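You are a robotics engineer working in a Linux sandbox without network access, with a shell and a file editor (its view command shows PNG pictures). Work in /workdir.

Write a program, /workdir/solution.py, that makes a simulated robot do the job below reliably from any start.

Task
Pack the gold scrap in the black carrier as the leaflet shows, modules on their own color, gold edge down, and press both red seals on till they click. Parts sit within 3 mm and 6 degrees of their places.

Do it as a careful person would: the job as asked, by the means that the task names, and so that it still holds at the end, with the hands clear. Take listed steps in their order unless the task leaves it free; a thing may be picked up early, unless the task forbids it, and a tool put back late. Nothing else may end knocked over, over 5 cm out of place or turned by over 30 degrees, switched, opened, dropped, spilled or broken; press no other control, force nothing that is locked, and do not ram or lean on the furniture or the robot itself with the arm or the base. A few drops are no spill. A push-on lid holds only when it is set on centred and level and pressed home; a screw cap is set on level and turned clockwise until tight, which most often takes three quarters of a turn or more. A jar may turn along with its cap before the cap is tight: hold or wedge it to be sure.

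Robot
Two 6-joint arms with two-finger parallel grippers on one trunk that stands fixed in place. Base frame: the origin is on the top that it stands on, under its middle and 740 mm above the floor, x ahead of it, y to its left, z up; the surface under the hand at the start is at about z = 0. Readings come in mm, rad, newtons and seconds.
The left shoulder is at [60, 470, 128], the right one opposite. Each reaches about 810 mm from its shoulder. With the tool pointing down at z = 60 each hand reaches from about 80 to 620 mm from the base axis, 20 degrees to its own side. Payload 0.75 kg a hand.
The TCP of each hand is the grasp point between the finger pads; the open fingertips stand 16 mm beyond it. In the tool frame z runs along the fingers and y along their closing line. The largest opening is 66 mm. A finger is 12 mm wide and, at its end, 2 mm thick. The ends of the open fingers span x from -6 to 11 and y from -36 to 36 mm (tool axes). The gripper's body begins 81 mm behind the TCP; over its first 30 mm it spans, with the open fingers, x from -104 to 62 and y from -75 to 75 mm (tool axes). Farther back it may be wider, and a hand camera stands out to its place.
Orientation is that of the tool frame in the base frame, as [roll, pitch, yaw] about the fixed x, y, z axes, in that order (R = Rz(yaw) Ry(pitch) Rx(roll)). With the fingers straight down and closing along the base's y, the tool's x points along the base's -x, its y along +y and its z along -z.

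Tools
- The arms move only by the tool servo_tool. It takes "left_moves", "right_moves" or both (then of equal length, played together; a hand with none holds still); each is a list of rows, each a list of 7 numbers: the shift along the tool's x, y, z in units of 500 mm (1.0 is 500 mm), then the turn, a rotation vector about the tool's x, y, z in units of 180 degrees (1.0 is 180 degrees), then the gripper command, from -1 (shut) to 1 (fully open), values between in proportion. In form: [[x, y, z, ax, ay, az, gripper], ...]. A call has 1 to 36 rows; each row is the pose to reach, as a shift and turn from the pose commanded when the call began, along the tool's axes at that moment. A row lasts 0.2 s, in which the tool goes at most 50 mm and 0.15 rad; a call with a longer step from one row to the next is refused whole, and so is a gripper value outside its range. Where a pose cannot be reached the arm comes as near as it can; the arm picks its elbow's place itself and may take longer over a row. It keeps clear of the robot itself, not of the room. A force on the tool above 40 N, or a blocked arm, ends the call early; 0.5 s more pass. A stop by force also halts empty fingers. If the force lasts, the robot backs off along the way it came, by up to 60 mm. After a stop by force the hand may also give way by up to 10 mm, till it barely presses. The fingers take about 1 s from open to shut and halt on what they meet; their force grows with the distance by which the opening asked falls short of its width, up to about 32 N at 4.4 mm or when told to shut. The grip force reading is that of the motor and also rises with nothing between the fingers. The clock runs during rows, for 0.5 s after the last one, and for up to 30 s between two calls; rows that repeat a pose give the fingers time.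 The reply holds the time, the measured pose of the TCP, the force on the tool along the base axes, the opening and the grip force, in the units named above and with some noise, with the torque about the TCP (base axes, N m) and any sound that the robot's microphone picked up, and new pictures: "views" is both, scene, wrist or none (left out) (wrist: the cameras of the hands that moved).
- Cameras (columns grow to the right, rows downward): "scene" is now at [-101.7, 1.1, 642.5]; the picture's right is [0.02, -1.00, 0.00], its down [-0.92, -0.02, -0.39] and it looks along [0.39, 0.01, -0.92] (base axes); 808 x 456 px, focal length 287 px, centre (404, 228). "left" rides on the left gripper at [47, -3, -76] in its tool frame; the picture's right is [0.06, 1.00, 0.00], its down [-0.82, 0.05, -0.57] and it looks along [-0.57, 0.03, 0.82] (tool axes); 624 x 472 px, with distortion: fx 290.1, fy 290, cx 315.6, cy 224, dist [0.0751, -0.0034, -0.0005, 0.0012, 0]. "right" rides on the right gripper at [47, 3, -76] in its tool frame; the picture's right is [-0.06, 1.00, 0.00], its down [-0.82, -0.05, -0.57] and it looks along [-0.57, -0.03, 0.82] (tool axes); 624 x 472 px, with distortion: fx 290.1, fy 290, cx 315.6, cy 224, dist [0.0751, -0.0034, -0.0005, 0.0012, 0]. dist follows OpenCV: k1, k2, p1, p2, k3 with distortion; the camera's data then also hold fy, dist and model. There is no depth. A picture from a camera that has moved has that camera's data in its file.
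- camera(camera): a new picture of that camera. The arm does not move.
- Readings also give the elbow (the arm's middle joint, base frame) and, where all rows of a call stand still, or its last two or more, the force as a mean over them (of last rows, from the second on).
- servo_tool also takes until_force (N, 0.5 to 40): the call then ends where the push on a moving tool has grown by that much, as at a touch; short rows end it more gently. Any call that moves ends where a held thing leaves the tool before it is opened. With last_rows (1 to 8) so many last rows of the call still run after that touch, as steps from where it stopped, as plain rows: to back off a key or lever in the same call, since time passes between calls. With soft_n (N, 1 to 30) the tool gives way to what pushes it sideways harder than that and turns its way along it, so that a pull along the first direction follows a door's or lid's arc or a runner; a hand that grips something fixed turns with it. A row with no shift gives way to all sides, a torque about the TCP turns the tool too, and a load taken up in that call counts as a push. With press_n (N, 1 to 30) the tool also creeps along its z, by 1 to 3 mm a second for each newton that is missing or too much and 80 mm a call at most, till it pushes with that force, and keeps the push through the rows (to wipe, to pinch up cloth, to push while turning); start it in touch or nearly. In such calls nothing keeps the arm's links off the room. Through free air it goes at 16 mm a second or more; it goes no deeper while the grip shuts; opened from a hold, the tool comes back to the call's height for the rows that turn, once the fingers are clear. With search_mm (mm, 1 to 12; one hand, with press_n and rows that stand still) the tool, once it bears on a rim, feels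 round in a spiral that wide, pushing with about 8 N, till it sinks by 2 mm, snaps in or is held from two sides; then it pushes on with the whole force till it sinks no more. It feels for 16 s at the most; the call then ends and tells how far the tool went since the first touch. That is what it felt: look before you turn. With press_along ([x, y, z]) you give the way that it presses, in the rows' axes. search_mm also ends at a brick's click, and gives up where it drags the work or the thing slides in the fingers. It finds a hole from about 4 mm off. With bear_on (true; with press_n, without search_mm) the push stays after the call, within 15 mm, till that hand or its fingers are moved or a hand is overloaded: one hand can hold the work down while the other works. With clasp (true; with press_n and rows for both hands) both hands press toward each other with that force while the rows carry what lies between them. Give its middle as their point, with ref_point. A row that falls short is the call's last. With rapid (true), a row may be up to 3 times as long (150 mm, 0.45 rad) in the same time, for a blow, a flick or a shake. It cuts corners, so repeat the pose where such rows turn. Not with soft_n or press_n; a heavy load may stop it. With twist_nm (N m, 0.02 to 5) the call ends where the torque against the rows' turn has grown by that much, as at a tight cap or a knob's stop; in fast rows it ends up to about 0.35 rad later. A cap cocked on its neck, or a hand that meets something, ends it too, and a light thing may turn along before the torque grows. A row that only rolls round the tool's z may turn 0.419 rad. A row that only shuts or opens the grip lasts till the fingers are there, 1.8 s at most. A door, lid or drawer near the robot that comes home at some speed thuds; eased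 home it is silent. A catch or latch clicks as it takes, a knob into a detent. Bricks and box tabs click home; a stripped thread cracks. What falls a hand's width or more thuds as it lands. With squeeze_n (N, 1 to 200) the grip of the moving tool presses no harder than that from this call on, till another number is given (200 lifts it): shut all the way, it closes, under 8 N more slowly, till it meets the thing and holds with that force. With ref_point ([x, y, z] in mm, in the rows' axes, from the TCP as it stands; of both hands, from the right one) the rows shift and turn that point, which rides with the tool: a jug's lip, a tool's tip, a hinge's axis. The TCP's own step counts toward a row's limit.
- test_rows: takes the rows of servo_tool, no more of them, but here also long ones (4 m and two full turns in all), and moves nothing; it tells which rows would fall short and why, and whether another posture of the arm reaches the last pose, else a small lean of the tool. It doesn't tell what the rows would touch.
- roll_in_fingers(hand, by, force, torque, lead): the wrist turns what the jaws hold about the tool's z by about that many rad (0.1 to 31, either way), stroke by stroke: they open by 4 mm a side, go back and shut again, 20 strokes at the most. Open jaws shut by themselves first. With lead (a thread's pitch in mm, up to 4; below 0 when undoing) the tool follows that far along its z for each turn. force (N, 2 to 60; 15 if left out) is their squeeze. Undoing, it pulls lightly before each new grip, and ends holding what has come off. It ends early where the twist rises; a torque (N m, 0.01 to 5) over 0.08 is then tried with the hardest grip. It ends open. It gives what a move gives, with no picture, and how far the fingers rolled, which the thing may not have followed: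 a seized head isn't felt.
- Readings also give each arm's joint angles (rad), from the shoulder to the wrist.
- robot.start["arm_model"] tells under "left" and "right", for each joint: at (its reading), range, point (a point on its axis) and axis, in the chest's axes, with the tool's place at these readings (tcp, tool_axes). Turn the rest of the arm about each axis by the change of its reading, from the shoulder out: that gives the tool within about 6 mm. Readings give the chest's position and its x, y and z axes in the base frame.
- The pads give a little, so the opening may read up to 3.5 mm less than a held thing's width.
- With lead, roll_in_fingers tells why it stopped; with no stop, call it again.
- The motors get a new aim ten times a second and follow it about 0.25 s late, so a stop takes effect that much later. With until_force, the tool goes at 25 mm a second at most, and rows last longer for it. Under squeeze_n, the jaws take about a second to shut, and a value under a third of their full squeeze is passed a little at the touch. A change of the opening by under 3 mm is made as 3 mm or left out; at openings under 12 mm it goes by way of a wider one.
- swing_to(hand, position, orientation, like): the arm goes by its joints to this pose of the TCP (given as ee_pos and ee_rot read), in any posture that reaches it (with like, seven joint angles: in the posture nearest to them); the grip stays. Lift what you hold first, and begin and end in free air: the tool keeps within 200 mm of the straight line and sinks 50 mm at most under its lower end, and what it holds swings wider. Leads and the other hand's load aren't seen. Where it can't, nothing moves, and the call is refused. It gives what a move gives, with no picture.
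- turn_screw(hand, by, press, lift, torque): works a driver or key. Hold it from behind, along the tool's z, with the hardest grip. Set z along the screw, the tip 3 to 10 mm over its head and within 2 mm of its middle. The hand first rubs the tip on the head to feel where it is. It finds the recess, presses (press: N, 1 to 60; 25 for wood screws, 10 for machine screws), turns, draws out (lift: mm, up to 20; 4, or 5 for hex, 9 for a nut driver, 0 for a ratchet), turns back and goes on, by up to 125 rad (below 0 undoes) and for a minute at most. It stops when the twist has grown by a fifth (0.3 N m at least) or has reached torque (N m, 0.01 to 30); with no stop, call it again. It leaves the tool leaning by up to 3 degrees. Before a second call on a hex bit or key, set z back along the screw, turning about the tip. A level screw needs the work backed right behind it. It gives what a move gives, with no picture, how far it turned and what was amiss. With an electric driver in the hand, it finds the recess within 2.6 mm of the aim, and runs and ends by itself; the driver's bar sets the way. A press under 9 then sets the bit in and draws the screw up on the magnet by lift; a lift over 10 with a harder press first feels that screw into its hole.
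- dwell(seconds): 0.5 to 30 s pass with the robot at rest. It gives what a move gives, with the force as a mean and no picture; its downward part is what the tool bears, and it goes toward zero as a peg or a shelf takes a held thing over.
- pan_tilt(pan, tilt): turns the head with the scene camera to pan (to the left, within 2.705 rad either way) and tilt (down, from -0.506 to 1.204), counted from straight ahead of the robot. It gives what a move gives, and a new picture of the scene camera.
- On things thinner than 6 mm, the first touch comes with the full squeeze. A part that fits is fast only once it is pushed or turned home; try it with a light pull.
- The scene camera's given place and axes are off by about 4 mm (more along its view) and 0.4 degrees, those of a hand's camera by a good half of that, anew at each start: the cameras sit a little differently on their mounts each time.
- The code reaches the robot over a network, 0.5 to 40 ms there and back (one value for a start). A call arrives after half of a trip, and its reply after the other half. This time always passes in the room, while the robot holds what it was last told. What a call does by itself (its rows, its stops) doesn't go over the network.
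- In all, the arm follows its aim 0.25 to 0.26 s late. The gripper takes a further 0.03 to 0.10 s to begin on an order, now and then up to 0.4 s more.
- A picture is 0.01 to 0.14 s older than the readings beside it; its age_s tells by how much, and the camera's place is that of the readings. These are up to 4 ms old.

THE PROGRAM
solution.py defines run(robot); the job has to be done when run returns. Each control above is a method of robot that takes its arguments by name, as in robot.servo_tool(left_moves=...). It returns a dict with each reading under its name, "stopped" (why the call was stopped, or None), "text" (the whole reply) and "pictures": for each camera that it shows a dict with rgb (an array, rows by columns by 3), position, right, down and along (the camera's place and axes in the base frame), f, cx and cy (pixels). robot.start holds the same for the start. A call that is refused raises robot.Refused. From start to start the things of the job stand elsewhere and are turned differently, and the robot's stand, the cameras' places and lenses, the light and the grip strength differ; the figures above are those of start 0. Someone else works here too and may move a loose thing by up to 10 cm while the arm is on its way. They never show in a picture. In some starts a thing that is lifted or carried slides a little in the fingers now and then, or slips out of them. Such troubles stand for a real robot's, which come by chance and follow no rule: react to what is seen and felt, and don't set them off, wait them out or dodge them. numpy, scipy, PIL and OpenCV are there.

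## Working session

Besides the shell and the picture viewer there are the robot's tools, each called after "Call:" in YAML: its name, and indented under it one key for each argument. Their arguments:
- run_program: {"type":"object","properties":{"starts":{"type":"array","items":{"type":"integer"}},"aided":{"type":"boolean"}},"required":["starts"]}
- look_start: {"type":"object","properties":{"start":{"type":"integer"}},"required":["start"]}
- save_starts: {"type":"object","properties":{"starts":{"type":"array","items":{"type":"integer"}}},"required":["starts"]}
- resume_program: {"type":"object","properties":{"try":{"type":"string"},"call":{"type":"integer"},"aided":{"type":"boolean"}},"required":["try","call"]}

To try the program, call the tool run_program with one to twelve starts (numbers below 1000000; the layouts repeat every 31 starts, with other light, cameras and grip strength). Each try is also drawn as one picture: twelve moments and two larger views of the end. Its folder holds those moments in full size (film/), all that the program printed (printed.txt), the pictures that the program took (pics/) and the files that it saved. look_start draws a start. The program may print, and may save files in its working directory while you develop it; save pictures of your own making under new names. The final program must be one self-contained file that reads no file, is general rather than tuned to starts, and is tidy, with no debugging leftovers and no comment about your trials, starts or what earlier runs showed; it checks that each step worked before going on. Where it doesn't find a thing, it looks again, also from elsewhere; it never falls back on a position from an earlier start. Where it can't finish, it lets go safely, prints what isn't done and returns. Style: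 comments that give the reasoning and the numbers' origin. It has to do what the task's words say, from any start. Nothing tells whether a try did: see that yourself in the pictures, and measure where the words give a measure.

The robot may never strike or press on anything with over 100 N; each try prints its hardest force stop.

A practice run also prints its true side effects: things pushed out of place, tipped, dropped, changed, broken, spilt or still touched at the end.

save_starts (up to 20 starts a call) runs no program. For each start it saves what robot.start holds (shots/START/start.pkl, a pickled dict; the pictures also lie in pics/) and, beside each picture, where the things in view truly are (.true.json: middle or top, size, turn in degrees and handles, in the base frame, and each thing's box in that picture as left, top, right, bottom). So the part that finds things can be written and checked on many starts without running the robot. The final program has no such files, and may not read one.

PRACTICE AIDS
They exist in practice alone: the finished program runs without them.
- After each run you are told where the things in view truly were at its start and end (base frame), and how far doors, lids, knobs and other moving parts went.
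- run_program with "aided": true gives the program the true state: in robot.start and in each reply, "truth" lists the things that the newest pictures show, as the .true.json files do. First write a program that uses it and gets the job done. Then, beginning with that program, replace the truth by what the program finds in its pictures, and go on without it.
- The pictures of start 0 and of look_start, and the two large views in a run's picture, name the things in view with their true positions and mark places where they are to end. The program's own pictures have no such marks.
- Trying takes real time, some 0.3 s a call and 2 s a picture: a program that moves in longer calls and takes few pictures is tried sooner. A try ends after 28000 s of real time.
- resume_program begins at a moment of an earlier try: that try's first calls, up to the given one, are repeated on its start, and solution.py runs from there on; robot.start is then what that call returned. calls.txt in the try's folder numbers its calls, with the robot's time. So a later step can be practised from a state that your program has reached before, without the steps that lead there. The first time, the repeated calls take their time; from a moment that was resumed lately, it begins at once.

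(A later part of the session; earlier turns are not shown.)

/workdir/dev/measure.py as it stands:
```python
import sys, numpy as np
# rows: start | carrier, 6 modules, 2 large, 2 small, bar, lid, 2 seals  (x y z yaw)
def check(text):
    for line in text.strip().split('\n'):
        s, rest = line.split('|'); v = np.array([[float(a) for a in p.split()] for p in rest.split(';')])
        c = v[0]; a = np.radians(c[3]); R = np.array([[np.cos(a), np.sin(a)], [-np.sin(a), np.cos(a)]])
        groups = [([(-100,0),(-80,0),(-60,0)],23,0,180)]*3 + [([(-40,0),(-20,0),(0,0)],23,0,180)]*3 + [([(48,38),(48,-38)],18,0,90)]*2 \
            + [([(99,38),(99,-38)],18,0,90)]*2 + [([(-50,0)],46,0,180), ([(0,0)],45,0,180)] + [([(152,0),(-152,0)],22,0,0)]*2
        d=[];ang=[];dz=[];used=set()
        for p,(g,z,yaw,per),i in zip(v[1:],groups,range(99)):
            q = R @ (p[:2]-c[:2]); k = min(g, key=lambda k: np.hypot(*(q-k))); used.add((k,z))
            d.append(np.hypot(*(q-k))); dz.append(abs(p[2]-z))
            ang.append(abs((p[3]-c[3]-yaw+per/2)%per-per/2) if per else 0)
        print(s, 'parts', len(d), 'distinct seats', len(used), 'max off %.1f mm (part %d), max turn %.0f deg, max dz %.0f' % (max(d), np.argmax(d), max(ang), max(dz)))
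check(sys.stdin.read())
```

View /workdir/runs/051_start352/film.png

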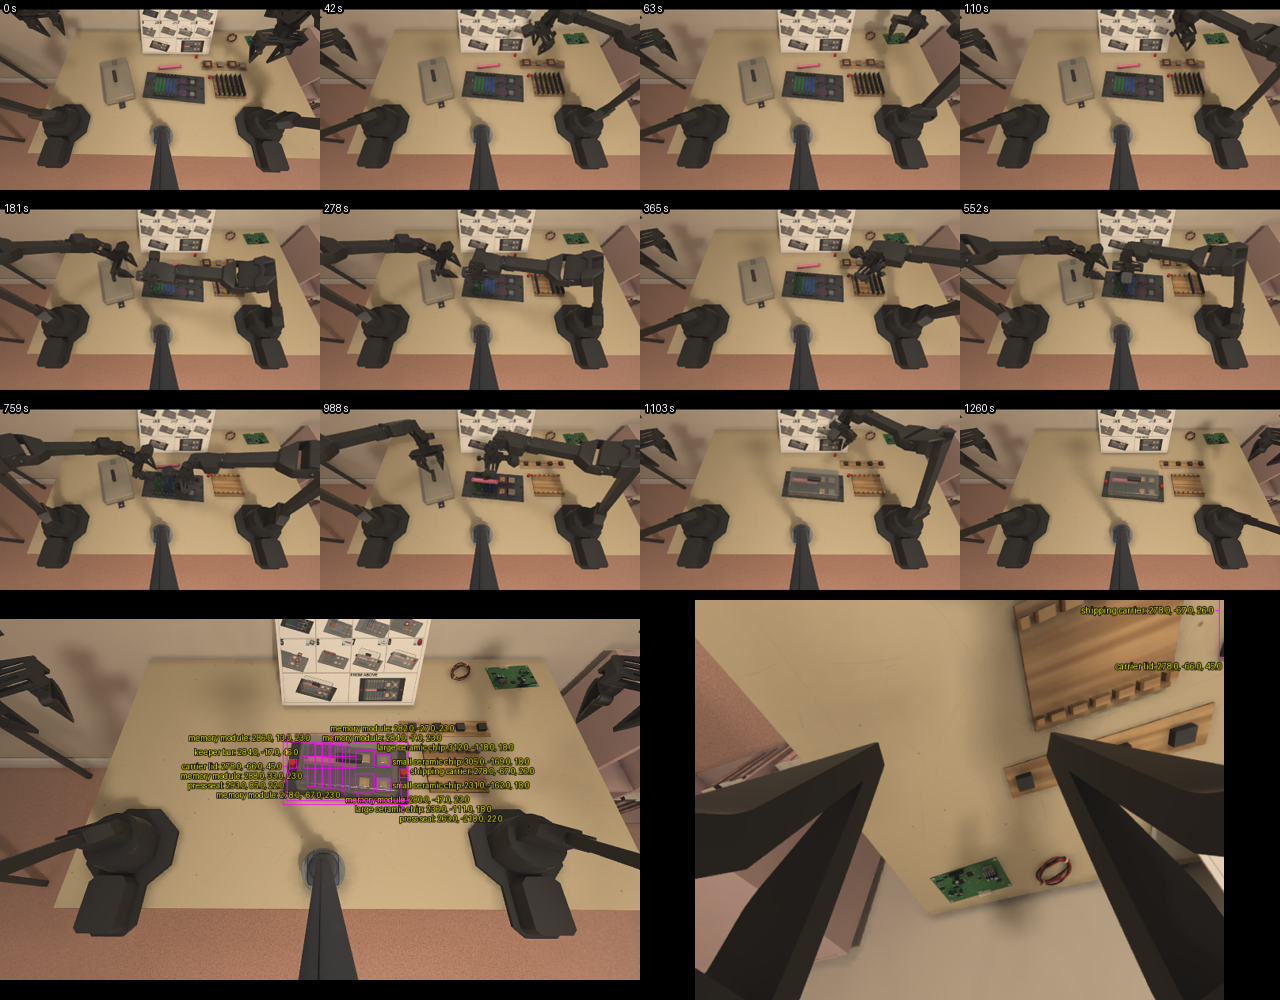

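Call:
run_program:
  starts: [362,363,364,365,366,367,368,369,370,371]

```text
start 362: the program ran to its end; ended at 1248 s after 658 calls; force stops 0; side effects: none; picture: runs/052_start362/film.png
truly, at the start (base frame, mm): shipping carrier middle [173.0, 23.0, 26.0], turned -79.0 degrees; memory module middle [285.0, -231.0, 23.0], turned -90.0 degrees; memory module middle [285.0, -309.0, 23.0], turned -90.0 degrees; memory module middle [285.0, -257.0, 23.0], turned -90.0 degrees; memory module middle [285.0, -335.0, 23.0], turned -90.0 degrees; memory module middle [285.0, -205.0, 23.0], turned -90.0 degrees; memory module middle [285.0, -283.0, 23.0], turned -90.0 degrees; large ceramic chip middle [430.0, -170.0, 20.0], turned -90.0 degrees; large ceramic chip middle [433.0, -319.0, 20.0], turned -95.0 degrees; small ceramic chip middle [430.0, -260.0, 19.0], turned -84.0 degrees; small ceramic chip middle [445.0, -384.0, 19.0], turned -91.0 degrees; keeper bar middle [372.0, 158.0, 8.0], turned -47.0 degrees; carrier lid middle [333.0, 337.0, 37.0], turned 177.0 degrees; press seal middle [452.0, 22.0, 9.0], turned 140.0 degrees; press seal middle [490.0, -104.0, 9.0], turned -155.0 degrees; packing leaflet middle [619.0, 20.0, 133.0], turned -90.0 degrees
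truly, at the end (base frame, mm): shipping carrier middle [174.0, 21.0, 26.0], turned -79.0 degrees; memory module middle [155.0, 119.0, 23.0], turned -79.0 degrees; memory module middle [162.0, 80.0, 23.0], turned 101.0 degrees; memory module middle [158.0, 99.0, 23.0], turned 101.0 degrees; memory module middle [174.0, 21.0, 23.0], turned 101.0 degrees; memory module middle [166.0, 60.0, 23.0], turned -79.0 degrees; memory module middle [170.0, 41.0, 23.0], turned -79.0 degrees; large ceramic chip middle [145.0, -33.0, 18.0], turned 11.0 degrees; large ceramic chip middle [220.0, -19.0, 18.0], turned 11.0 degrees; small ceramic chip middle [156.0, -84.0, 18.0], turned -79.0 degrees; small ceramic chip middle [229.0, -70.0, 18.0], turned -169.0 degrees; keeper bar middle [164.0, 71.0, 46.0], turned -79.0 degrees; carrier lid middle [174.0, 21.0, 45.0], turned 101.0 degrees; press seal middle [145.0, 170.0, 22.0], turned 127.0 degrees; press seal middle [203.0, -128.0, 22.0], turned -80.0 degrees
the right arm was stopped: stopped in row 6 (right hand): the held thing left the tool; the commanded pose is now the measured one
the blue module has slipped out
Packed and sealed.

start 363: the program ran to its end; ended at 1415 s after 726 calls; force stops 0; side effects: none; picture: runs/052_start363/film.png
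truly, at the start (base frame, mm): shipping carrier middle [214.0, 31.0, 26.0], turned -111.0 degrees; memory module middle [285.0, -231.0, 23.0], turned -90.0 degrees; memory module middle [285.0, -309.0, 23.0], turned -90.0 degrees; memory module middle [285.0, -257.0, 23.0], turned -90.0 degrees; memory module middle [285.0, -335.0, 23.0], turned -90.0 degrees; memory module middle [285.0, -205.0, 23.0], turned -90.0 degrees; memory module middle [285.0, -283.0, 23.0], turned -90.0 degrees; large ceramic chip middle [431.0, -180.0, 20.0], turned -95.0 degrees; large ceramic chip middle [430.0, -315.0, 20.0], turned -90.0 degrees; small ceramic chip middle [419.0, -243.0, 20.0], turned -87.0 degrees; small ceramic chip middle [423.0, -382.0, 20.0], turned -76.0 degrees; keeper bar middle [463.0, 14.0, 8.0], turned -95.0 degrees; carrier lid middle [433.0, 411.0, 37.0], turned -168.0 degrees; press seal middle [483.0, -91.0, 9.0], turned 179.0 degrees; press seal middle [385.0, -93.0, 9.0], turned 10.0 degrees; packing leaflet middle [619.0, -32.0, 133.0], turned -92.0 degrees
truly, at the end (base frame, mm): shipping carrier middle [214.0, 32.0, 26.0], turned -111.0 degrees; memory module middle [251.0, 125.0, 23.0], turned 68.0 degrees; memory module middle [235.0, 87.0, 23.0], turned 69.0 degrees; memory module middle [242.0, 106.0, 23.0], turned 69.0 degrees; memory module middle [214.0, 31.0, 23.0], turned 69.0 degrees; memory module middle [228.0, 69.0, 23.0], turned 69.0 degrees; memory module middle [221.0, 50.0, 23.0], turned 69.0 degrees; large ceramic chip middle [161.0, 0.0, 18.0], turned -21.0 degrees; large ceramic chip middle [232.0, -27.0, 18.0], turned -21.0 degrees; small ceramic chip middle [143.0, -47.0, 18.0], turned 69.0 degrees; small ceramic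 chip middle [213.0, -75.0, 18.0], turned -111.0 degrees; keeper bar middle [232.0, 77.0, 46.0], turned 69.0 degrees; carrier lid middle [214.0, 31.0, 45.0], turned 69.0 degrees; press seal middle [159.0, -110.0, 22.0], turned -157.0 degrees; press seal middle [269.0, 173.0, 22.0], turned -57.0 degrees
the blue module does not go down into its place
the fingers missed the bar
Packed and sealed.

start 364: the program ran to its end; ended at 987 s after 551 calls; force stops 0; side effects: none; picture: runs/052_start364/film.png
truly, at the start (base frame, mm): shipping carrier middle [270.0, -62.0, 26.0], turned -94.0 degrees; memory module middle [285.0, -331.0, 23.0], turned -90.0 degrees; memory module middle [285.0, -409.0, 23.0], turned -90.0 degrees; memory module middle [285.0, -357.0, 23.0], turned -90.0 degrees; memory module middle [285.0, -435.0, 23.0], turned -90.0 degrees; memory module middle [285.0, -305.0, 23.0], turned -90.0 degrees; memory module middle [285.0, -383.0, 23.0], turned -90.0 degrees; large ceramic chip middle [431.0, -263.0, 20.0], turned -88.0 degrees; large ceramic chip middle [429.0, -405.0, 20.0], turned -93.0 degrees; small ceramic chip middle [437.0, -343.0, 20.0], turned -91.0 degrees; small ceramic chip middle [442.0, -477.0, 20.0], turned -86.0 degrees; keeper bar middle [459.0, -54.0, 8.0], turned -119.0 degrees; carrier lid middle [239.0, 273.0, 37.0], turned 2.0 degrees; press seal middle [420.0, 96.0, 9.0], turned 66.0 degrees; press seal middle [470.0, -186.0, 9.0], turned 36.0 degrees; hank of wire middle [671.0, -469.0, 6.0], turned -43.0 degrees
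truly, at the end (base frame, mm): shipping carrier middle [269.0, -62.0, 26.0], turned -94.0 degrees; memory module middle [276.0, 37.0, 23.0], turned 86.0 degrees; memory module middle [273.0, -3.0, 23.0], turned -94.0 degrees; memory module middle [275.0, 17.0, 23.0], turned 86.0 degrees; memory module middle [269.0, -62.0, 23.0], turned 86.0 degrees; memory module middle [272.0, -23.0, 23.0], turned 86.0 degrees; memory module middle [271.0, -43.0, 23.0], turned 85.0 degrees; large ceramic chip middle [228.0, -107.0, 18.0], turned -4.0 degrees; large ceramic chip middle [303.0, -114.0, 18.0], turned -5.0 degrees; small ceramic chip middle [223.0, -158.0, 18.0], turned 86.0 degrees; small ceramic chip middle [299.0, -164.0, 18.0], turned 175.0 degrees; keeper bar middle [272.0, -13.0, 46.0], turned -94.0 degrees; carrier lid middle [270.0, -63.0, 45.0], turned -94.0 degrees; press seal middle [280.0, 89.0, 22.0], turned -25.0 degrees; press seal middle [258.0, -214.0, 22.0], turned 122.0 degrees
Packed and sealed.

start 365: the program ran to its end; ended at 1318 s after 692 calls; force stops 0; side effects: none; picture: runs/052_start365/film.png
truly, at the start (base frame, mm): shipping carrier middle [251.0, 88.0, 26.0], turned -89.0 degrees; memory module middle [235.0, -181.0, 23.0], turned -90.0 degrees; memory module middle [235.0, -259.0, 23.0], turned -90.0 degrees; memory module middle [235.0, -207.0, 23.0], turned -90.0 degrees; memory module middle [235.0, -285.0, 23.0], turned -90.0 degrees; memory module middle [235.0, -155.0, 23.0], turned -90.0 degrees; memory module middle [235.0, -233.0, 23.0], turned -90.0 degrees; large ceramic chip middle [380.0, -120.0, 20.0], turned -90.0 degrees; large ceramic chip middle [383.0, -265.0, 20.0], turned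 -93.0 degrees; small ceramic chip middle [380.0, -195.0, 20.0], turned -90.0 degrees; small ceramic chip middle [380.0, -330.0, 20.0], turned -90.0 degrees; keeper bar middle [404.0, 146.0, 8.0], turned 115.0 degrees; carrier lid middle [323.0, 402.0, 37.0], turned -177.0 degrees; press seal middle [442.0, -262.0, 9.0], turned -87.0 degrees; press seal middle [447.0, -187.0, 9.0], turned 143.0 degrees; packing leaflet middle [559.0, 88.0, 133.0], turned -89.0 degrees
truly, at the end (base frame, mm): shipping carrier middle [251.0, 88.0, 26.0], turned -89.0 degrees; memory module middle [248.0, 188.0, 23.0], turned -89.0 degrees; memory module middle [250.0, 148.0, 23.0], turned -89.0 degrees; memory module middle [249.0, 167.0, 23.0], turned 91.0 degrees; memory module middle [251.0, 88.0, 23.0], turned 91.0 degrees; memory module middle [250.0, 127.0, 23.0], turned 91.0 degrees; memory module middle [250.0, 108.0, 23.0], turned -89.0 degrees; large ceramic chip middle [214.0, 38.0, 18.0], turned 1.0 degrees; large ceramic chip middle [289.0, 40.0, 18.0], turned -179.0 degrees; small ceramic chip middle [215.0, -12.0, 18.0], turned -89.0 degrees; small ceramic chip middle [291.0, -10.0, 18.0], turned 91.0 degrees; keeper bar middle [250.0, 137.0, 46.0], turned 91.0 degrees; carrier lid middle [251.0, 87.0, 45.0], turned 91.0 degrees; press seal middle [254.0, -64.0, 22.0], turned 8.0 degrees; press seal middle [248.0, 240.0, 22.0], turned -129.0 degrees; dead circuit board middle [600.0, -490.0, 8.0], turned -85.0 degrees
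the green module does not go down into its place
Packed and sealed.

start 366: the program ran to its end; ended at 1463 s after 770 calls; force stops 0; side effects: none; picture: runs/052_start366/film.png
truly, at the start (base frame, mm): shipping carrier middle [282.0, -104.0, 26.0], turned 171.0 degrees; memory module middle [285.0, -331.0, 23.0], turned -90.0 degrees; memory module middle [285.0, -409.0, 23.0], turned -90.0 degrees; memory module middle [285.0, -357.0, 23.0], turned -90.0 degrees; memory module middle [285.0, -435.0, 23.0], turned -90.0 degrees; memory module middle [285.0, -305.0, 23.0], turned -90.0 degrees; memory module middle [285.0, -383.0, 23.0], turned -90.0 degrees; large ceramic chip middle [428.0, -278.0, 20.0], turned -83.0 degrees; large ceramic chip middle [431.0, -420.0, 20.0], turned -93.0 degrees; small ceramic chip middle [435.0, -363.0, 17.0], turned -86.0 degrees; small ceramic chip middle [420.0, -481.0, 20.0], turned -95.0 degrees; keeper bar middle [225.0, 72.0, 8.0], turned -5.0 degrees; carrier lid middle [226.0, 269.0, 37.0], turned -179.0 degrees; press seal middle [450.0, 92.0, 9.0], turned -78.0 degrees; press seal middle [504.0, -270.0, 9.0], turned -147.0 degrees; packing leaflet middle [600.0, 4.0, 133.0], turned -89.0 degrees
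truly, at the end (base frame, mm): shipping carrier middle [288.0, -96.0, 26.0], turned 173.0 degrees; memory module middle [387.0, -107.0, 23.0], turned 173.0 degrees; memory module middle [348.0, -103.0, 23.0], turned 173.0 degrees; memory module middle [368.0, -105.0, 23.0], turned -7.0 degrees; memory module middle [288.0, -96.0, 23.0], turned -6.0 degrees; memory module middle [327.0, -101.0, 23.0], turned -6.0 degrees; memory module middle [308.0, -99.0, 23.0], turned -7.0 degrees; large ceramic chip middle [244.0, -53.0, 18.0], turned 83.0 degrees; large ceramic chip middle [236.0, -128.0, 18.0], turned 83.0 degrees; small ceramic chip middle [194.0, -47.0, 18.0], turned -8.0 degrees; small ceramic chip middle [185.0, -123.0, 18.0], turned 173.0 degrees; keeper bar middle [338.0, -102.0, 46.0], turned -7.0 degrees; carrier lid middle [288.0, -96.0, 45.0], turned -6.0 degrees; press seal middle [137.0, -78.0, 22.0], turned -83.0 degrees; press seal middle [439.0, -114.0, 22.0], turned 93.0 degrees
the green module does not go down into its place
the right arm was stopped: stopped in row 11 (right hand): the held thing left the tool; the commanded pose is now the measured one
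the large chip has slipped out
the seal does not go down into its place
the seal does not go down into its place
the seal does not go down into its place
the seal does not go down into its place
Packed and sealed.

start 367: the program ran to its end; ended at 1131 s after 595 calls; force stops 0; side effects: none; picture: runs/052_start367/film.png
truly, at the start (base frame, mm): shipping carrier middle [201.0, 31.0, 26.0], turned -92.0 degrees; memory module middle [235.0, -181.0, 23.0], turned -90.0 degrees; memory module middle [235.0, -259.0, 23.0], turned -90.0 degrees; memory module middle [235.0, -207.0, 23.0], turned -90.0 degrees; memory module middle [235.0, -285.0, 23.0], turned -90.0 degrees; memory module middle [235.0, -155.0, 23.0], turned -90.0 degrees; memory module middle [235.0, -233.0, 23.0], turned -90.0 degrees; large ceramic chip middle [378.0, -127.0, 20.0], turned -89.0 degrees; large ceramic chip middle [380.0, -265.0, 20.0], turned -90.0 degrees; small ceramic chip middle [377.0, -194.0, 20.0], turned -97.0 degrees; small ceramic chip middle [380.0, -330.0, 20.0], turned -90.0 degrees; keeper bar middle [385.0, 178.0, 8.0], turned 115.0 degrees; carrier lid middle [327.0, 402.0, 37.0], turned -9.0 degrees; press seal middle [341.0, 28.0, 9.0], turned 41.0 degrees; press seal middle [485.0, -175.0, 9.0], turned -20.0 degrees; packing leaflet middle [569.0, 70.0, 133.0], turned -90.0 degrees
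truly, at the end (base frame, mm): shipping carrier middle [201.0, 32.0, 26.0], turned -92.0 degrees; memory module middle [204.0, 131.0, 23.0], turned -92.0 degrees; memory module middle [203.0, 92.0, 23.0], turned 88.0 degrees; memory module middle [205.0, 112.0, 23.0], turned -92.0 degrees; memory module middle [200.0, 32.0, 23.0], turned -92.0 degrees; memory module middle [202.0, 71.0, 23.0], turned -92.0 degrees; memory module middle [201.0, 51.0, 23.0], turned -92.0 degrees; large ceramic chip middle [161.0, -15.0, 18.0], turned -2.0 degrees; large ceramic chip middle [236.0, -18.0, 18.0], turned 178.0 degrees; small ceramic chip middle [159.0, -66.0, 18.0], turned 178.0 degrees; small ceramic chip middle [235.0, -69.0, 18.0], turned -2.0 degrees; keeper bar middle [202.0, 81.0, 46.0], turned 88.0 degrees; carrier lid middle [201.0, 31.0, 45.0], turned -92.0 degrees; press seal middle [206.0, 183.0, 22.0], turned -52.0 degrees; press seal middle [195.0, -120.0, 22.0], turned 5.0 degrees; dead circuit board middle [600.0, -490.0, 8.0], turned -85.0 degrees
Packed and sealed.

start 368: the program ran to its end; ended at 1252 s after 631 calls; force stops 0; side effects: none; picture: runs/052_start368/film.png
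truly, at the start (base frame, mm): shipping carrier middle [292.0, 64.0, 26.0], turned -84.0 degrees; memory module middle [285.0, -231.0, 23.0], turned -90.0 degrees; memory module middle [285.0, -309.0, 23.0], turned -90.0 degrees; memory module middle [279.0, -256.0, 23.0], turned -90.0 degrees; memory module middle [285.0, -335.0, 23.0], turned -90.0 degrees; memory module middle [285.0, -205.0, 23.0], turned -90.0 degrees; memory module middle [285.0, -283.0, 23.0], turned -90.0 degrees; large ceramic chip middle [435.0, -178.0, 20.0], turned -86.0 degrees; large ceramic chip middle [431.0, -309.0, 20.0], turned -86.0 degrees; small ceramic chip middle [439.0, -242.0, 20.0], turned -83.0 degrees; small ceramic chip middle [429.0, -375.0, 20.0], turned -90.0 degrees; keeper bar middle [433.0, -22.0, 8.0], turned 78.0 degrees; carrier lid middle [358.0, 390.0, 37.0], turned 172.0 degrees; press seal middle [551.0, -344.0, 9.0], turned -173.0 degrees; press seal middle [496.0, 25.0, 9.0], turned 120.0 degrees; hank of wire middle [671.0, -369.0, 6.0], turned -43.0 degrees
truly, at the end (base frame, mm): shipping carrier middle [291.0, 64.0, 26.0], turned -84.0 degrees; memory module middle [281.0, 163.0, 23.0], turned 96.0 degrees; memory module middle [284.0, 123.0, 23.0], turned -84.0 degrees; memory module middle [282.0, 144.0, 23.0], turned -84.0 degrees; memory module middle [291.0, 64.0, 23.0], turned 96.0 degrees; memory module middle [287.0, 104.0, 23.0], turned 96.0 degrees; memory module middle [289.0, 84.0, 23.0], turned 96.0 degrees; large ceramic chip middle [257.0, 13.0, 18.0], turned -174.0 degrees; large ceramic chip middle [333.0, 20.0, 18.0], turned -174.0 degrees; small ceramic chip middle [264.0, -38.0, 18.0], turned -174.0 degrees; small ceramic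 chip middle [338.0, -30.0, 18.0], turned -84.0 degrees; keeper bar middle [286.0, 114.0, 46.0], turned 96.0 degrees; carrier lid middle [290.0, 65.0, 45.0], turned 96.0 degrees; press seal middle [306.0, -87.0, 22.0], turned -76.0 degrees; press seal middle [275.0, 215.0, 22.0], turned 79.0 degrees
Packed and sealed.

start 369: the program ran to its end; ended at 1572 s after 729 calls; force stops 0; side effects: none; picture: runs/052_start369/film.png
truly, at the start (base frame, mm): shipping carrier middle [305.0, -38.0, 26.0], turned -89.0 degrees; memory module middle [285.0, -281.0, 23.0], turned -90.0 degrees; memory module middle [285.0, -359.0, 23.0], turned -90.0 degrees; memory module middle [285.0, -307.0, 23.0], turned -90.0 degrees; memory module middle [285.0, -385.0, 23.0], turned -90.0 degrees; memory module middle [285.0, -255.0, 23.0], turned -90.0 degrees; memory module middle [285.0, -333.0, 23.0], turned -90.0 degrees; large ceramic chip middle [434.0, -226.0, 20.0], turned -96.0 degrees; large ceramic chip middle [429.0, -357.0, 20.0], turned -96.0 degrees; small ceramic chip middle [430.0, -295.0, 20.0], turned -90.0 degrees; small ceramic chip middle [430.0, -430.0, 20.0], turned -90.0 degrees; keeper bar middle [440.0, 72.0, 8.0], turned 82.0 degrees; carrier lid middle [325.0, 278.0, 37.0], turned -13.0 degrees; press seal middle [447.0, -140.0, 9.0], turned -31.0 degrees; press seal middle [492.0, 69.0, 9.0], turned 1.0 degrees; packing leaflet middle [619.0, -30.0, 133.0], turned -90.0 degrees
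truly, at the end (base frame, mm): shipping carrier middle [304.0, -38.0, 26.0], turned -89.0 degrees; memory module middle [301.0, 61.0, 23.0], turned 91.0 degrees; memory module middle [302.0, 21.0, 23.0], turned 91.0 degrees; memory module middle [302.0, 41.0, 23.0], turned 91.0 degrees; memory module middle [303.0, -39.0, 23.0], turned 91.0 degrees; memory module middle [302.0, 2.0, 23.0], turned 91.0 degrees; memory module middle [303.0, -19.0, 23.0], turned -89.0 degrees; large ceramic chip middle [266.0, -88.0, 18.0], turned -179.0 degrees; large ceramic chip middle [342.0, -85.0, 18.0], turned -179.0 degrees; small ceramic chip middle [268.0, -138.0, 18.0], turned 90.0 degrees; small ceramic chip middle [344.0, -137.0, 18.0], turned -179.0 degrees; keeper bar middle [302.0, 11.0, 46.0], turned 91.0 degrees; carrier lid middle [304.0, -38.0, 45.0], turned 92.0 degrees; press seal middle [307.0, -190.0, 22.0], turned 63.0 degrees; press seal middle [300.0, 114.0, 22.0], turned 164.0 degrees
the right arm was stopped: stopped in row 10 (right hand): the held thing left the tool; the commanded pose is now the measured one
the blue module has slipped out
the right arm was stopped: stopped in row 15 (right hand): the held thing left the tool; the commanded pose is now the measured one
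the blue module has slipped out
the small chip does not go down into its place
the left arm was stopped: stopped in row 1 (left hand): the held thing left the tool; the commanded pose is now the measured one
the seal has slipped out
the left arm was stopped: stopped in row 5 (left hand): the held thing left the tool; the commanded pose is now the measured one
the seal has slipped out
the seal does not go down into its place
Packed and sealed.

start 370: the program ran to its end; ended at 1185 s after 619 calls; force stops 0; side effects: none; picture: runs/052_start370/film.png
truly, at the start (base frame, mm): shipping carrier middle [284.0, 30.0, 26.0], turned -90.0 degrees; memory module middle [285.0, -231.0, 23.0], turned -90.0 degrees; memory module middle [285.0, -309.0, 23.0], turned -90.0 degrees; memory module middle [285.0, -257.0, 23.0], turned -90.0 degrees; memory module middle [285.0, -335.0, 23.0], turned -90.0 degrees; memory module middle [285.0, -205.0, 23.0], turned -90.0 degrees; memory module middle [285.0, -283.0, 23.0], turned -90.0 degrees; large ceramic chip middle [428.0, -164.0, 20.0], turned -95.0 degrees; large ceramic chip middle [430.0, -315.0, 20.0], turned -90.0 degrees; small ceramic chip middle [424.0, -249.0, 20.0], turned -78.0 degrees; small ceramic chip middle [433.0, -377.0, 20.0], turned -95.0 degrees; keeper bar middle [429.0, -3.0, 8.0], turned -102.0 degrees; carrier lid middle [374.0, 400.0, 37.0], turned 175.0 degrees; press seal middle [295.0, -170.0, 9.0], turned -158.0 degrees; press seal middle [523.0, -247.0, 9.0], turned 20.0 degrees; packing leaflet middle [587.0, 31.0, 133.0], turned -87.0 degrees
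truly, at the end (base frame, mm): shipping carrier middle [284.0, 30.0, 26.0], turned -90.0 degrees; memory module middle [283.0, 130.0, 23.0], turned 90.0 degrees; memory module middle [283.0, 90.0, 23.0], turned 90.0 degrees; memory module middle [283.0, 110.0, 23.0], turned 90.0 degrees; memory module middle [284.0, 29.0, 23.0], turned -90.0 degrees; memory module middle [283.0, 70.0, 23.0], turned 90.0 degrees; memory module middle [284.0, 50.0, 23.0], turned 90.0 degrees; large ceramic chip middle [246.0, -18.0, 18.0], turned 0.0 degrees; large ceramic chip middle [321.0, -19.0, 18.0], turned -180.0 degrees; small ceramic chip middle [246.0, -69.0, 18.0], turned -90.0 degrees; small ceramic chip middle [322.0, -69.0, 18.0], turned -89.0 degrees; keeper bar middle [284.0, 81.0, 46.0], turned -90.0 degrees; carrier lid middle [284.0, 29.0, 45.0], turned 90.0 degrees; press seal middle [283.0, 182.0, 22.0], turned 113.0 degrees; press seal middle [284.0, -122.0, 22.0], turned 111.0 degrees
Packed and sealed.

start 371: the program ran to its end; ended at 1048 s after 553 calls; force stops 0; side effects: none; picture: runs/052_start371/film.png
truly, at the start (base frame, mm): shipping carrier middle [236.0, -42.0, 26.0], turned -86.0 degrees; memory module middle [235.0, -281.0, 23.0], turned -90.0 degrees; memory module middle [235.0, -359.0, 23.0], turned -90.0 degrees; memory module middle [235.0, -307.0, 23.0], turned -90.0 degrees; memory module middle [235.0, -385.0, 23.0], turned -90.0 degrees; memory module middle [235.0, -255.0, 23.0], turned -90.0 degrees; memory module middle [235.0, -333.0, 23.0], turned -90.0 degrees; large ceramic chip middle [380.0, -220.0, 20.0], turned -90.0 degrees; large ceramic chip middle [383.0, -360.0, 20.0], turned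 -84.0 degrees; small ceramic chip middle [371.0, -299.0, 20.0], turned -87.0 degrees; small ceramic chip middle [377.0, -432.0, 20.0], turned -84.0 degrees; keeper bar middle [392.0, 119.0, 8.0], turned 84.0 degrees; carrier lid middle [131.0, 268.0, 37.0], turned -179.0 degrees; press seal middle [380.0, 5.0, 9.0], turned 114.0 degrees; press seal middle [474.0, -360.0, 9.0], turned -132.0 degrees; hank of wire middle [621.0, -419.0, 6.0], turned -43.0 degrees
truly, at the end (base frame, mm): shipping carrier middle [236.0, -42.0, 26.0], turned -86.0 degrees; memory module middle [228.0, 57.0, 23.0], turned 94.0 degrees; memory module middle [231.0, 17.0, 23.0], turned 94.0 degrees; memory module middle [229.0, 37.0, 23.0], turned 94.0 degrees; memory module middle [236.0, -42.0, 23.0], turned -85.0 degrees; memory module middle [232.0, -3.0, 23.0], turned 94.0 degrees; memory module middle [234.0, -22.0, 23.0], turned 94.0 degrees; large ceramic chip middle [202.0, -92.0, 18.0], turned -176.0 degrees; large ceramic chip middle [277.0, -87.0, 18.0], turned -176.0 degrees; small ceramic chip middle [206.0, -144.0, 18.0], turned -176.0 degrees; small ceramic chip middle [281.0, -137.0, 18.0], turned -86.0 degrees; keeper bar middle [231.0, 8.0, 46.0], turned -85.0 degrees; carrier lid middle [236.0, -42.0, 45.0], turned -86.0 degrees; press seal middle [224.0, 110.0, 22.0], turned 120.0 degrees; press seal middle [248.0, -193.0, 22.0], turned -34.0 degrees; dead circuit board middle [600.0, -590.0, 8.0], turned -85.0 degrees
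Packed and sealed.
```

```bash
cd /workdir && cat > dev/ends_052.txt <<'E'
362|174 21 26 -79;155 119 23 -79;162 80 23 101;158 99 23 101;174 21 23 101;166 60 23 -79;170 41 23 -79;145 -33 18 11;220 -19 18 11;156 -84 18 -79;229 -70 18 -169;164 71 46 -79;174 21 45 101;145 170 22 127;203 -128 22 -80
363|214 32 26 -111;251 125 23 68;235 87 23 69;242 106 23 69;214 31 23 69;228 69 23 69;221 50 23 69;161 0 18 -21;232 -27 18 -21;143 -47 18 69;213 -75 18 -111;232 77 46 69;214 31 45 69;159 -110 22 -157;269 173 22 -57
364|269 -62 26 -94;276 37 23 86;273 -3 23 -94;275 17 23 86;269 -62 23 86;272 -23 23 86;271 -43 23 85;228 -107 18 -4;303 -114 18 -5;223 -158 18 86;299 -164 18 175;272 -13 46 -94;270 -63 45 -94;280 89 22 -25;258 -214 22 122
365|251 88 26 -89;248 188 23 -89;250 148 23 -89;249 167 23 91;251 88 23 91;250 127 23 91;250 108 23 -89;214 38 18 1;289 40 18 -179;215 -12 18 -89;291 -10 18 91;250 137 46 91;251 87 45 91;254 -64 22 8;248 240 22 -129
366|288 -96 26 173;387 -107 23 173;348 -103 23 173;368 -105 23 -7;288 -96 23 -6;327 -101 23 -6;308 -99 23 -7;244 -53 18 83;236 -128 18 83;194 -47 18 -8;185 -123 18 173;338 -102 46 -7;288 -96 45 -6;137 -78 22 -83;439 -114 22 93
367|201 32 26 -92;204 131 23 -92;203 92 23 88;205 112 23 -92;200 32 23 -92;202 71 23 -92;201 51 23 -92;161 -15 18 -2;236 -18 18 178;159 -66 18 178;235 -69 18 -2;202 81 46 88;201 31 45 -92;206 183 22 -52;195 -120 22 5
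368|291 64 26 -84;281 163 23 96;284 123 23 -84;282 144 23 -84;291 64 23 96;287 104 23 96;289 84 23 96;257 13 18 -174;333 20 18 -174;264 -38 18 -174;338 -30 18 -84;286 114 46 96;290 65 45 96;306 -87 22 -76;275 215 22 79
369|304 -38 26 -89;301 61 23 91;302 21 23 91;302 41 23 91;303 -39 23 91;302 2 23 91;303 -19 23 -89;266 -88 18 -179;342 -85 18 -179;268 -138 18 90;344 -137 18 -179;302 11 46 91;304 -38 45 92;307 -190 22 63;300 114 22 164
370|284 30 26 -90;283 130 23 90;283 90 23 90;283 110 23 90;284 29 23 -90;283 70 23 90;284 50 23 90;246 -18 18 0;321 -19 18 -180;246 -69 18 -90;322 -69 18 -89;284 81 46 -90;284 29 45 90;283 182 22 113;284 -122 22 111
371|236 -42 26 -86;228 57 23 94;231 17 23 94;229 37 23 94;236 -42 23 -85;232 -3 23 94;234 -22 23 94;202 -92 18 -176;277 -87 18 -176;206 -144 18 -176;281 -137 18 -86;231 8 46 -85;236 -42 45 -86;224 110 22 120;248 -193 22 -34
E
python3 dev/measure.py < dev/ends_052.txt
python3 - <<'E'
import glob,cv2,numpy as np
# the hand picture with most pink near green and blue = bar being set on the modules
out=[]
for r in ['051_start352','052_start362','052_start366','052_start369']:
    fs=[f for f in sorted(glob.glob(f'/workdir/runs/{r}/pics/*.png')) if 'scene' not in f]
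    n=len(fs); sc=[]
    for f in fs[int(n*.6):]:
        im=cv2.imread(f); h=cv2.cvtColor(im,cv2.COLOR_BGR2HSV).astype(int)
        ok=(h[...,1]>90)&(h[...,2]>30)
        g=(ok&(h[...,0]>40)&(h[...,0]<85)).sum(); b=(ok&(h[...,0]>100)&(h[...,0]<125)).sum(); p=(ok&(h[...,0]>160)&(h[...,0]<177)&(h[...,2]>100)).sum()
        sc.append((min(g,b)*(p>800),f))
    f=max(sc)[1]; print(r,n,f.split('/')[-1])
    im=(255*(cv2.imread(f)/255.)**0.7).astype('uint8'); cv2.putText(im,r,(5,20),0,.7,(0,255,255),2); out.append(im)
cv2.imwrite('/workdir/v/a.png',np.vstack([np.hstack(out[:2]),np.hstack(out[2:])]))
E
md5sum solution.py runs/052_start371/solution.py
```

```text
362 parts 14 distinct seats 14 max off 1.6 mm (part 9), max turn 0 deg, max dz 0
363 parts 14 distinct seats 14 max off 1.7 mm (part 10), max turn 1 deg, max dz 0
364 parts 14 distinct seats 14 max off 1.6 mm (part 7), max turn 1 deg, max dz 0
365 parts 14 distinct seats 14 max off 1.4 mm (part 6), max turn 0 deg, max dz 0
366 parts 14 distinct seats 14 max off 1.4 mm (part 9), max turn 1 deg, max dz 0
367 parts 14 distinct seats 14 max off 1.5 mm (part 7), max turn 0 deg, max dz 0
368 parts 14 distinct seats 14 max off 1.4 mm (part 6), max turn 0 deg, max dz 0
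369 parts 14 distinct seats 14 max off 1.6 mm (part 0), max turn 1 deg, max dz 0
370 parts 14 distinct seats 14 max off 1.4 mm (part 7), max turn 1 deg, max dz 0
371 parts 14 distinct seats 14 max off 1.6 mm (part 2), max turn 1 deg, max dz 0
051_start352 233 693_right.png
052_start362 233 575_right.png
052_start366 289 495_right.png
052_start369 231 778_right.png
58a14d1e10590b11f770ff9b127ede2a  solution.py
58a14d1e10590b11f770ff9b127ede2a  runs/052_start371/solution.py
```

View /workdir/v/a.png

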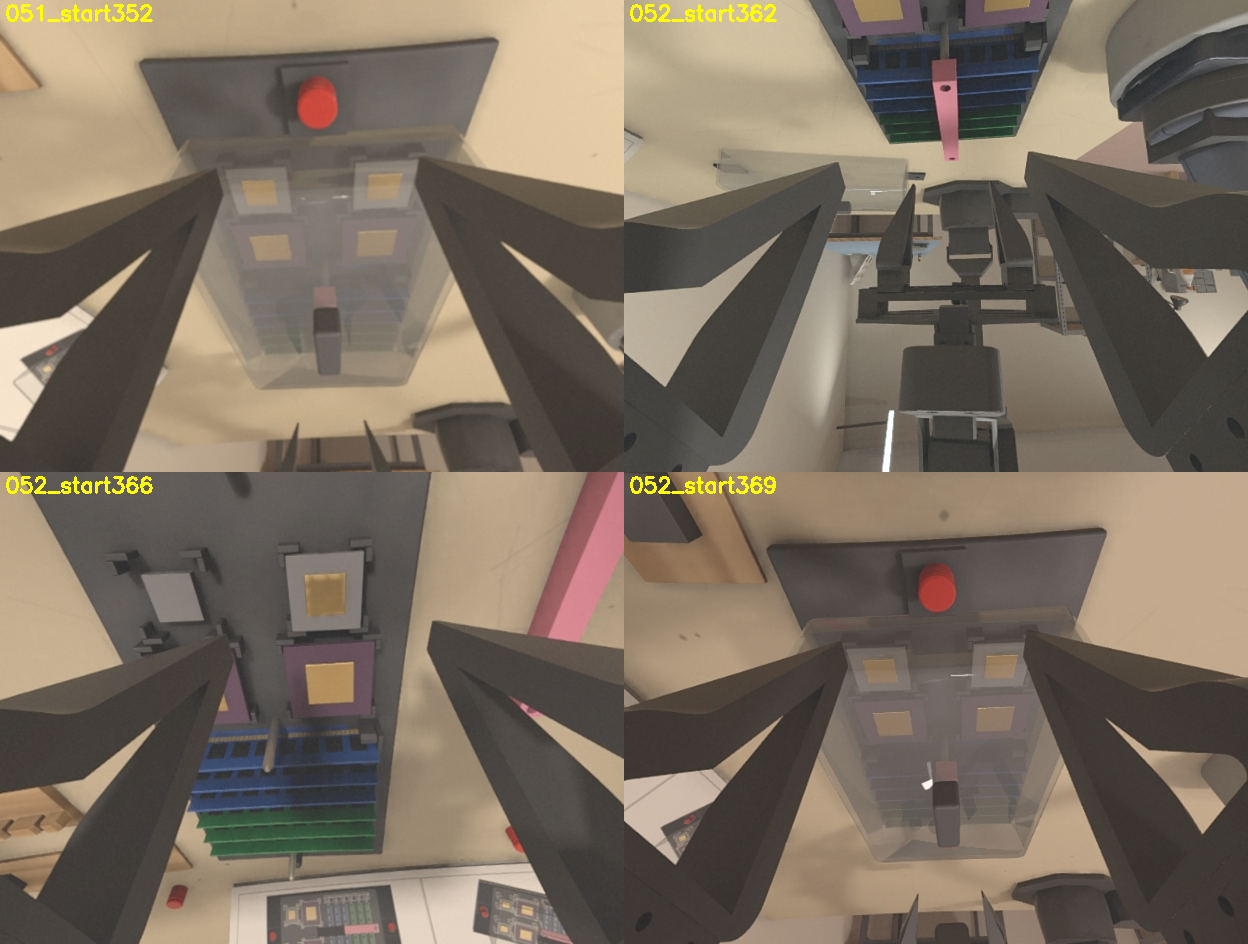

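```bash
cd /workdir && python3 - <<'E'
import glob,cv2,numpy as np
out=[]
for r in ['051_start352','052_start369']:
    fs=[f for f in sorted(glob.glob(f'/workdir/runs/{r}/pics/*.png')) if 'scene' not in f]
    n=len(fs); sc=[]
    for f in fs[int(n*.55):int(n*.88)]:
        im=cv2.imread(f); h=cv2.cvtColor(im,cv2.COLOR_BGR2HSV).astype(int)
        ok=(h[...,1]>70)&(h[...,2]>20)
        g=(ok&(h[...,0]>35)&(h[...,0]<85)).sum(); b=(ok&(h[...,0]>100)&(h[...,0]<128)).sum()
        sc.append((min(g,b),f))
    sc.sort(reverse=True)
    for f in (sc[0][1], max(f for s,f in sc if s>0.5*sc[0][0])):
        im=(255*(cv2.imread(f)/255.)**0.65).astype('uint8'); cv2.putText(im,r+' '+f.split('/')[-1],(5,20),0,.7,(0,255,255),2); out.append(im)
cv2.imwrite('/workdir/v/a.png',np.vstack([np.hstack(out[:2]),np.hstack(out[2:])]))
E
```

```text
(no output)
```

View /workdir/v/a.png

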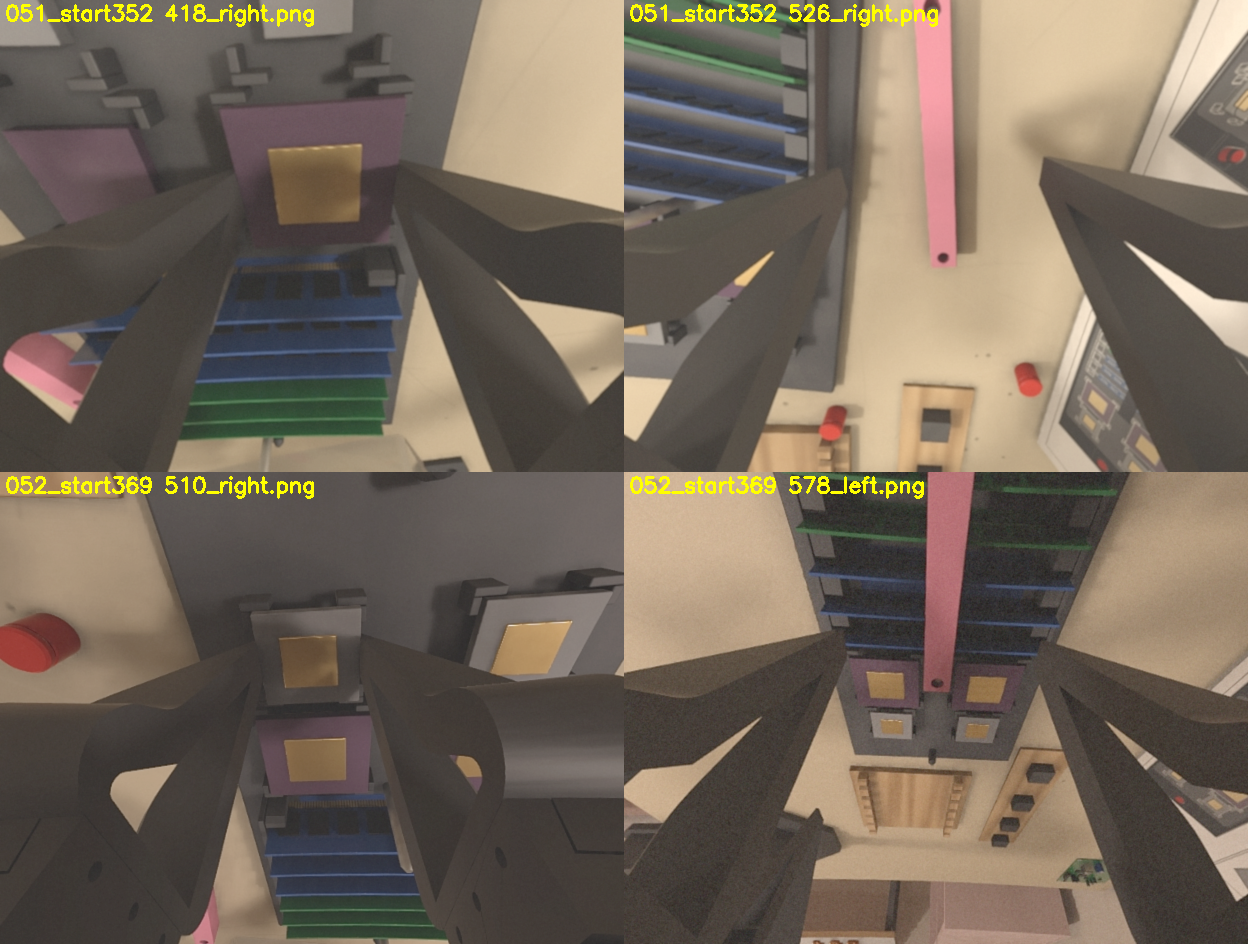

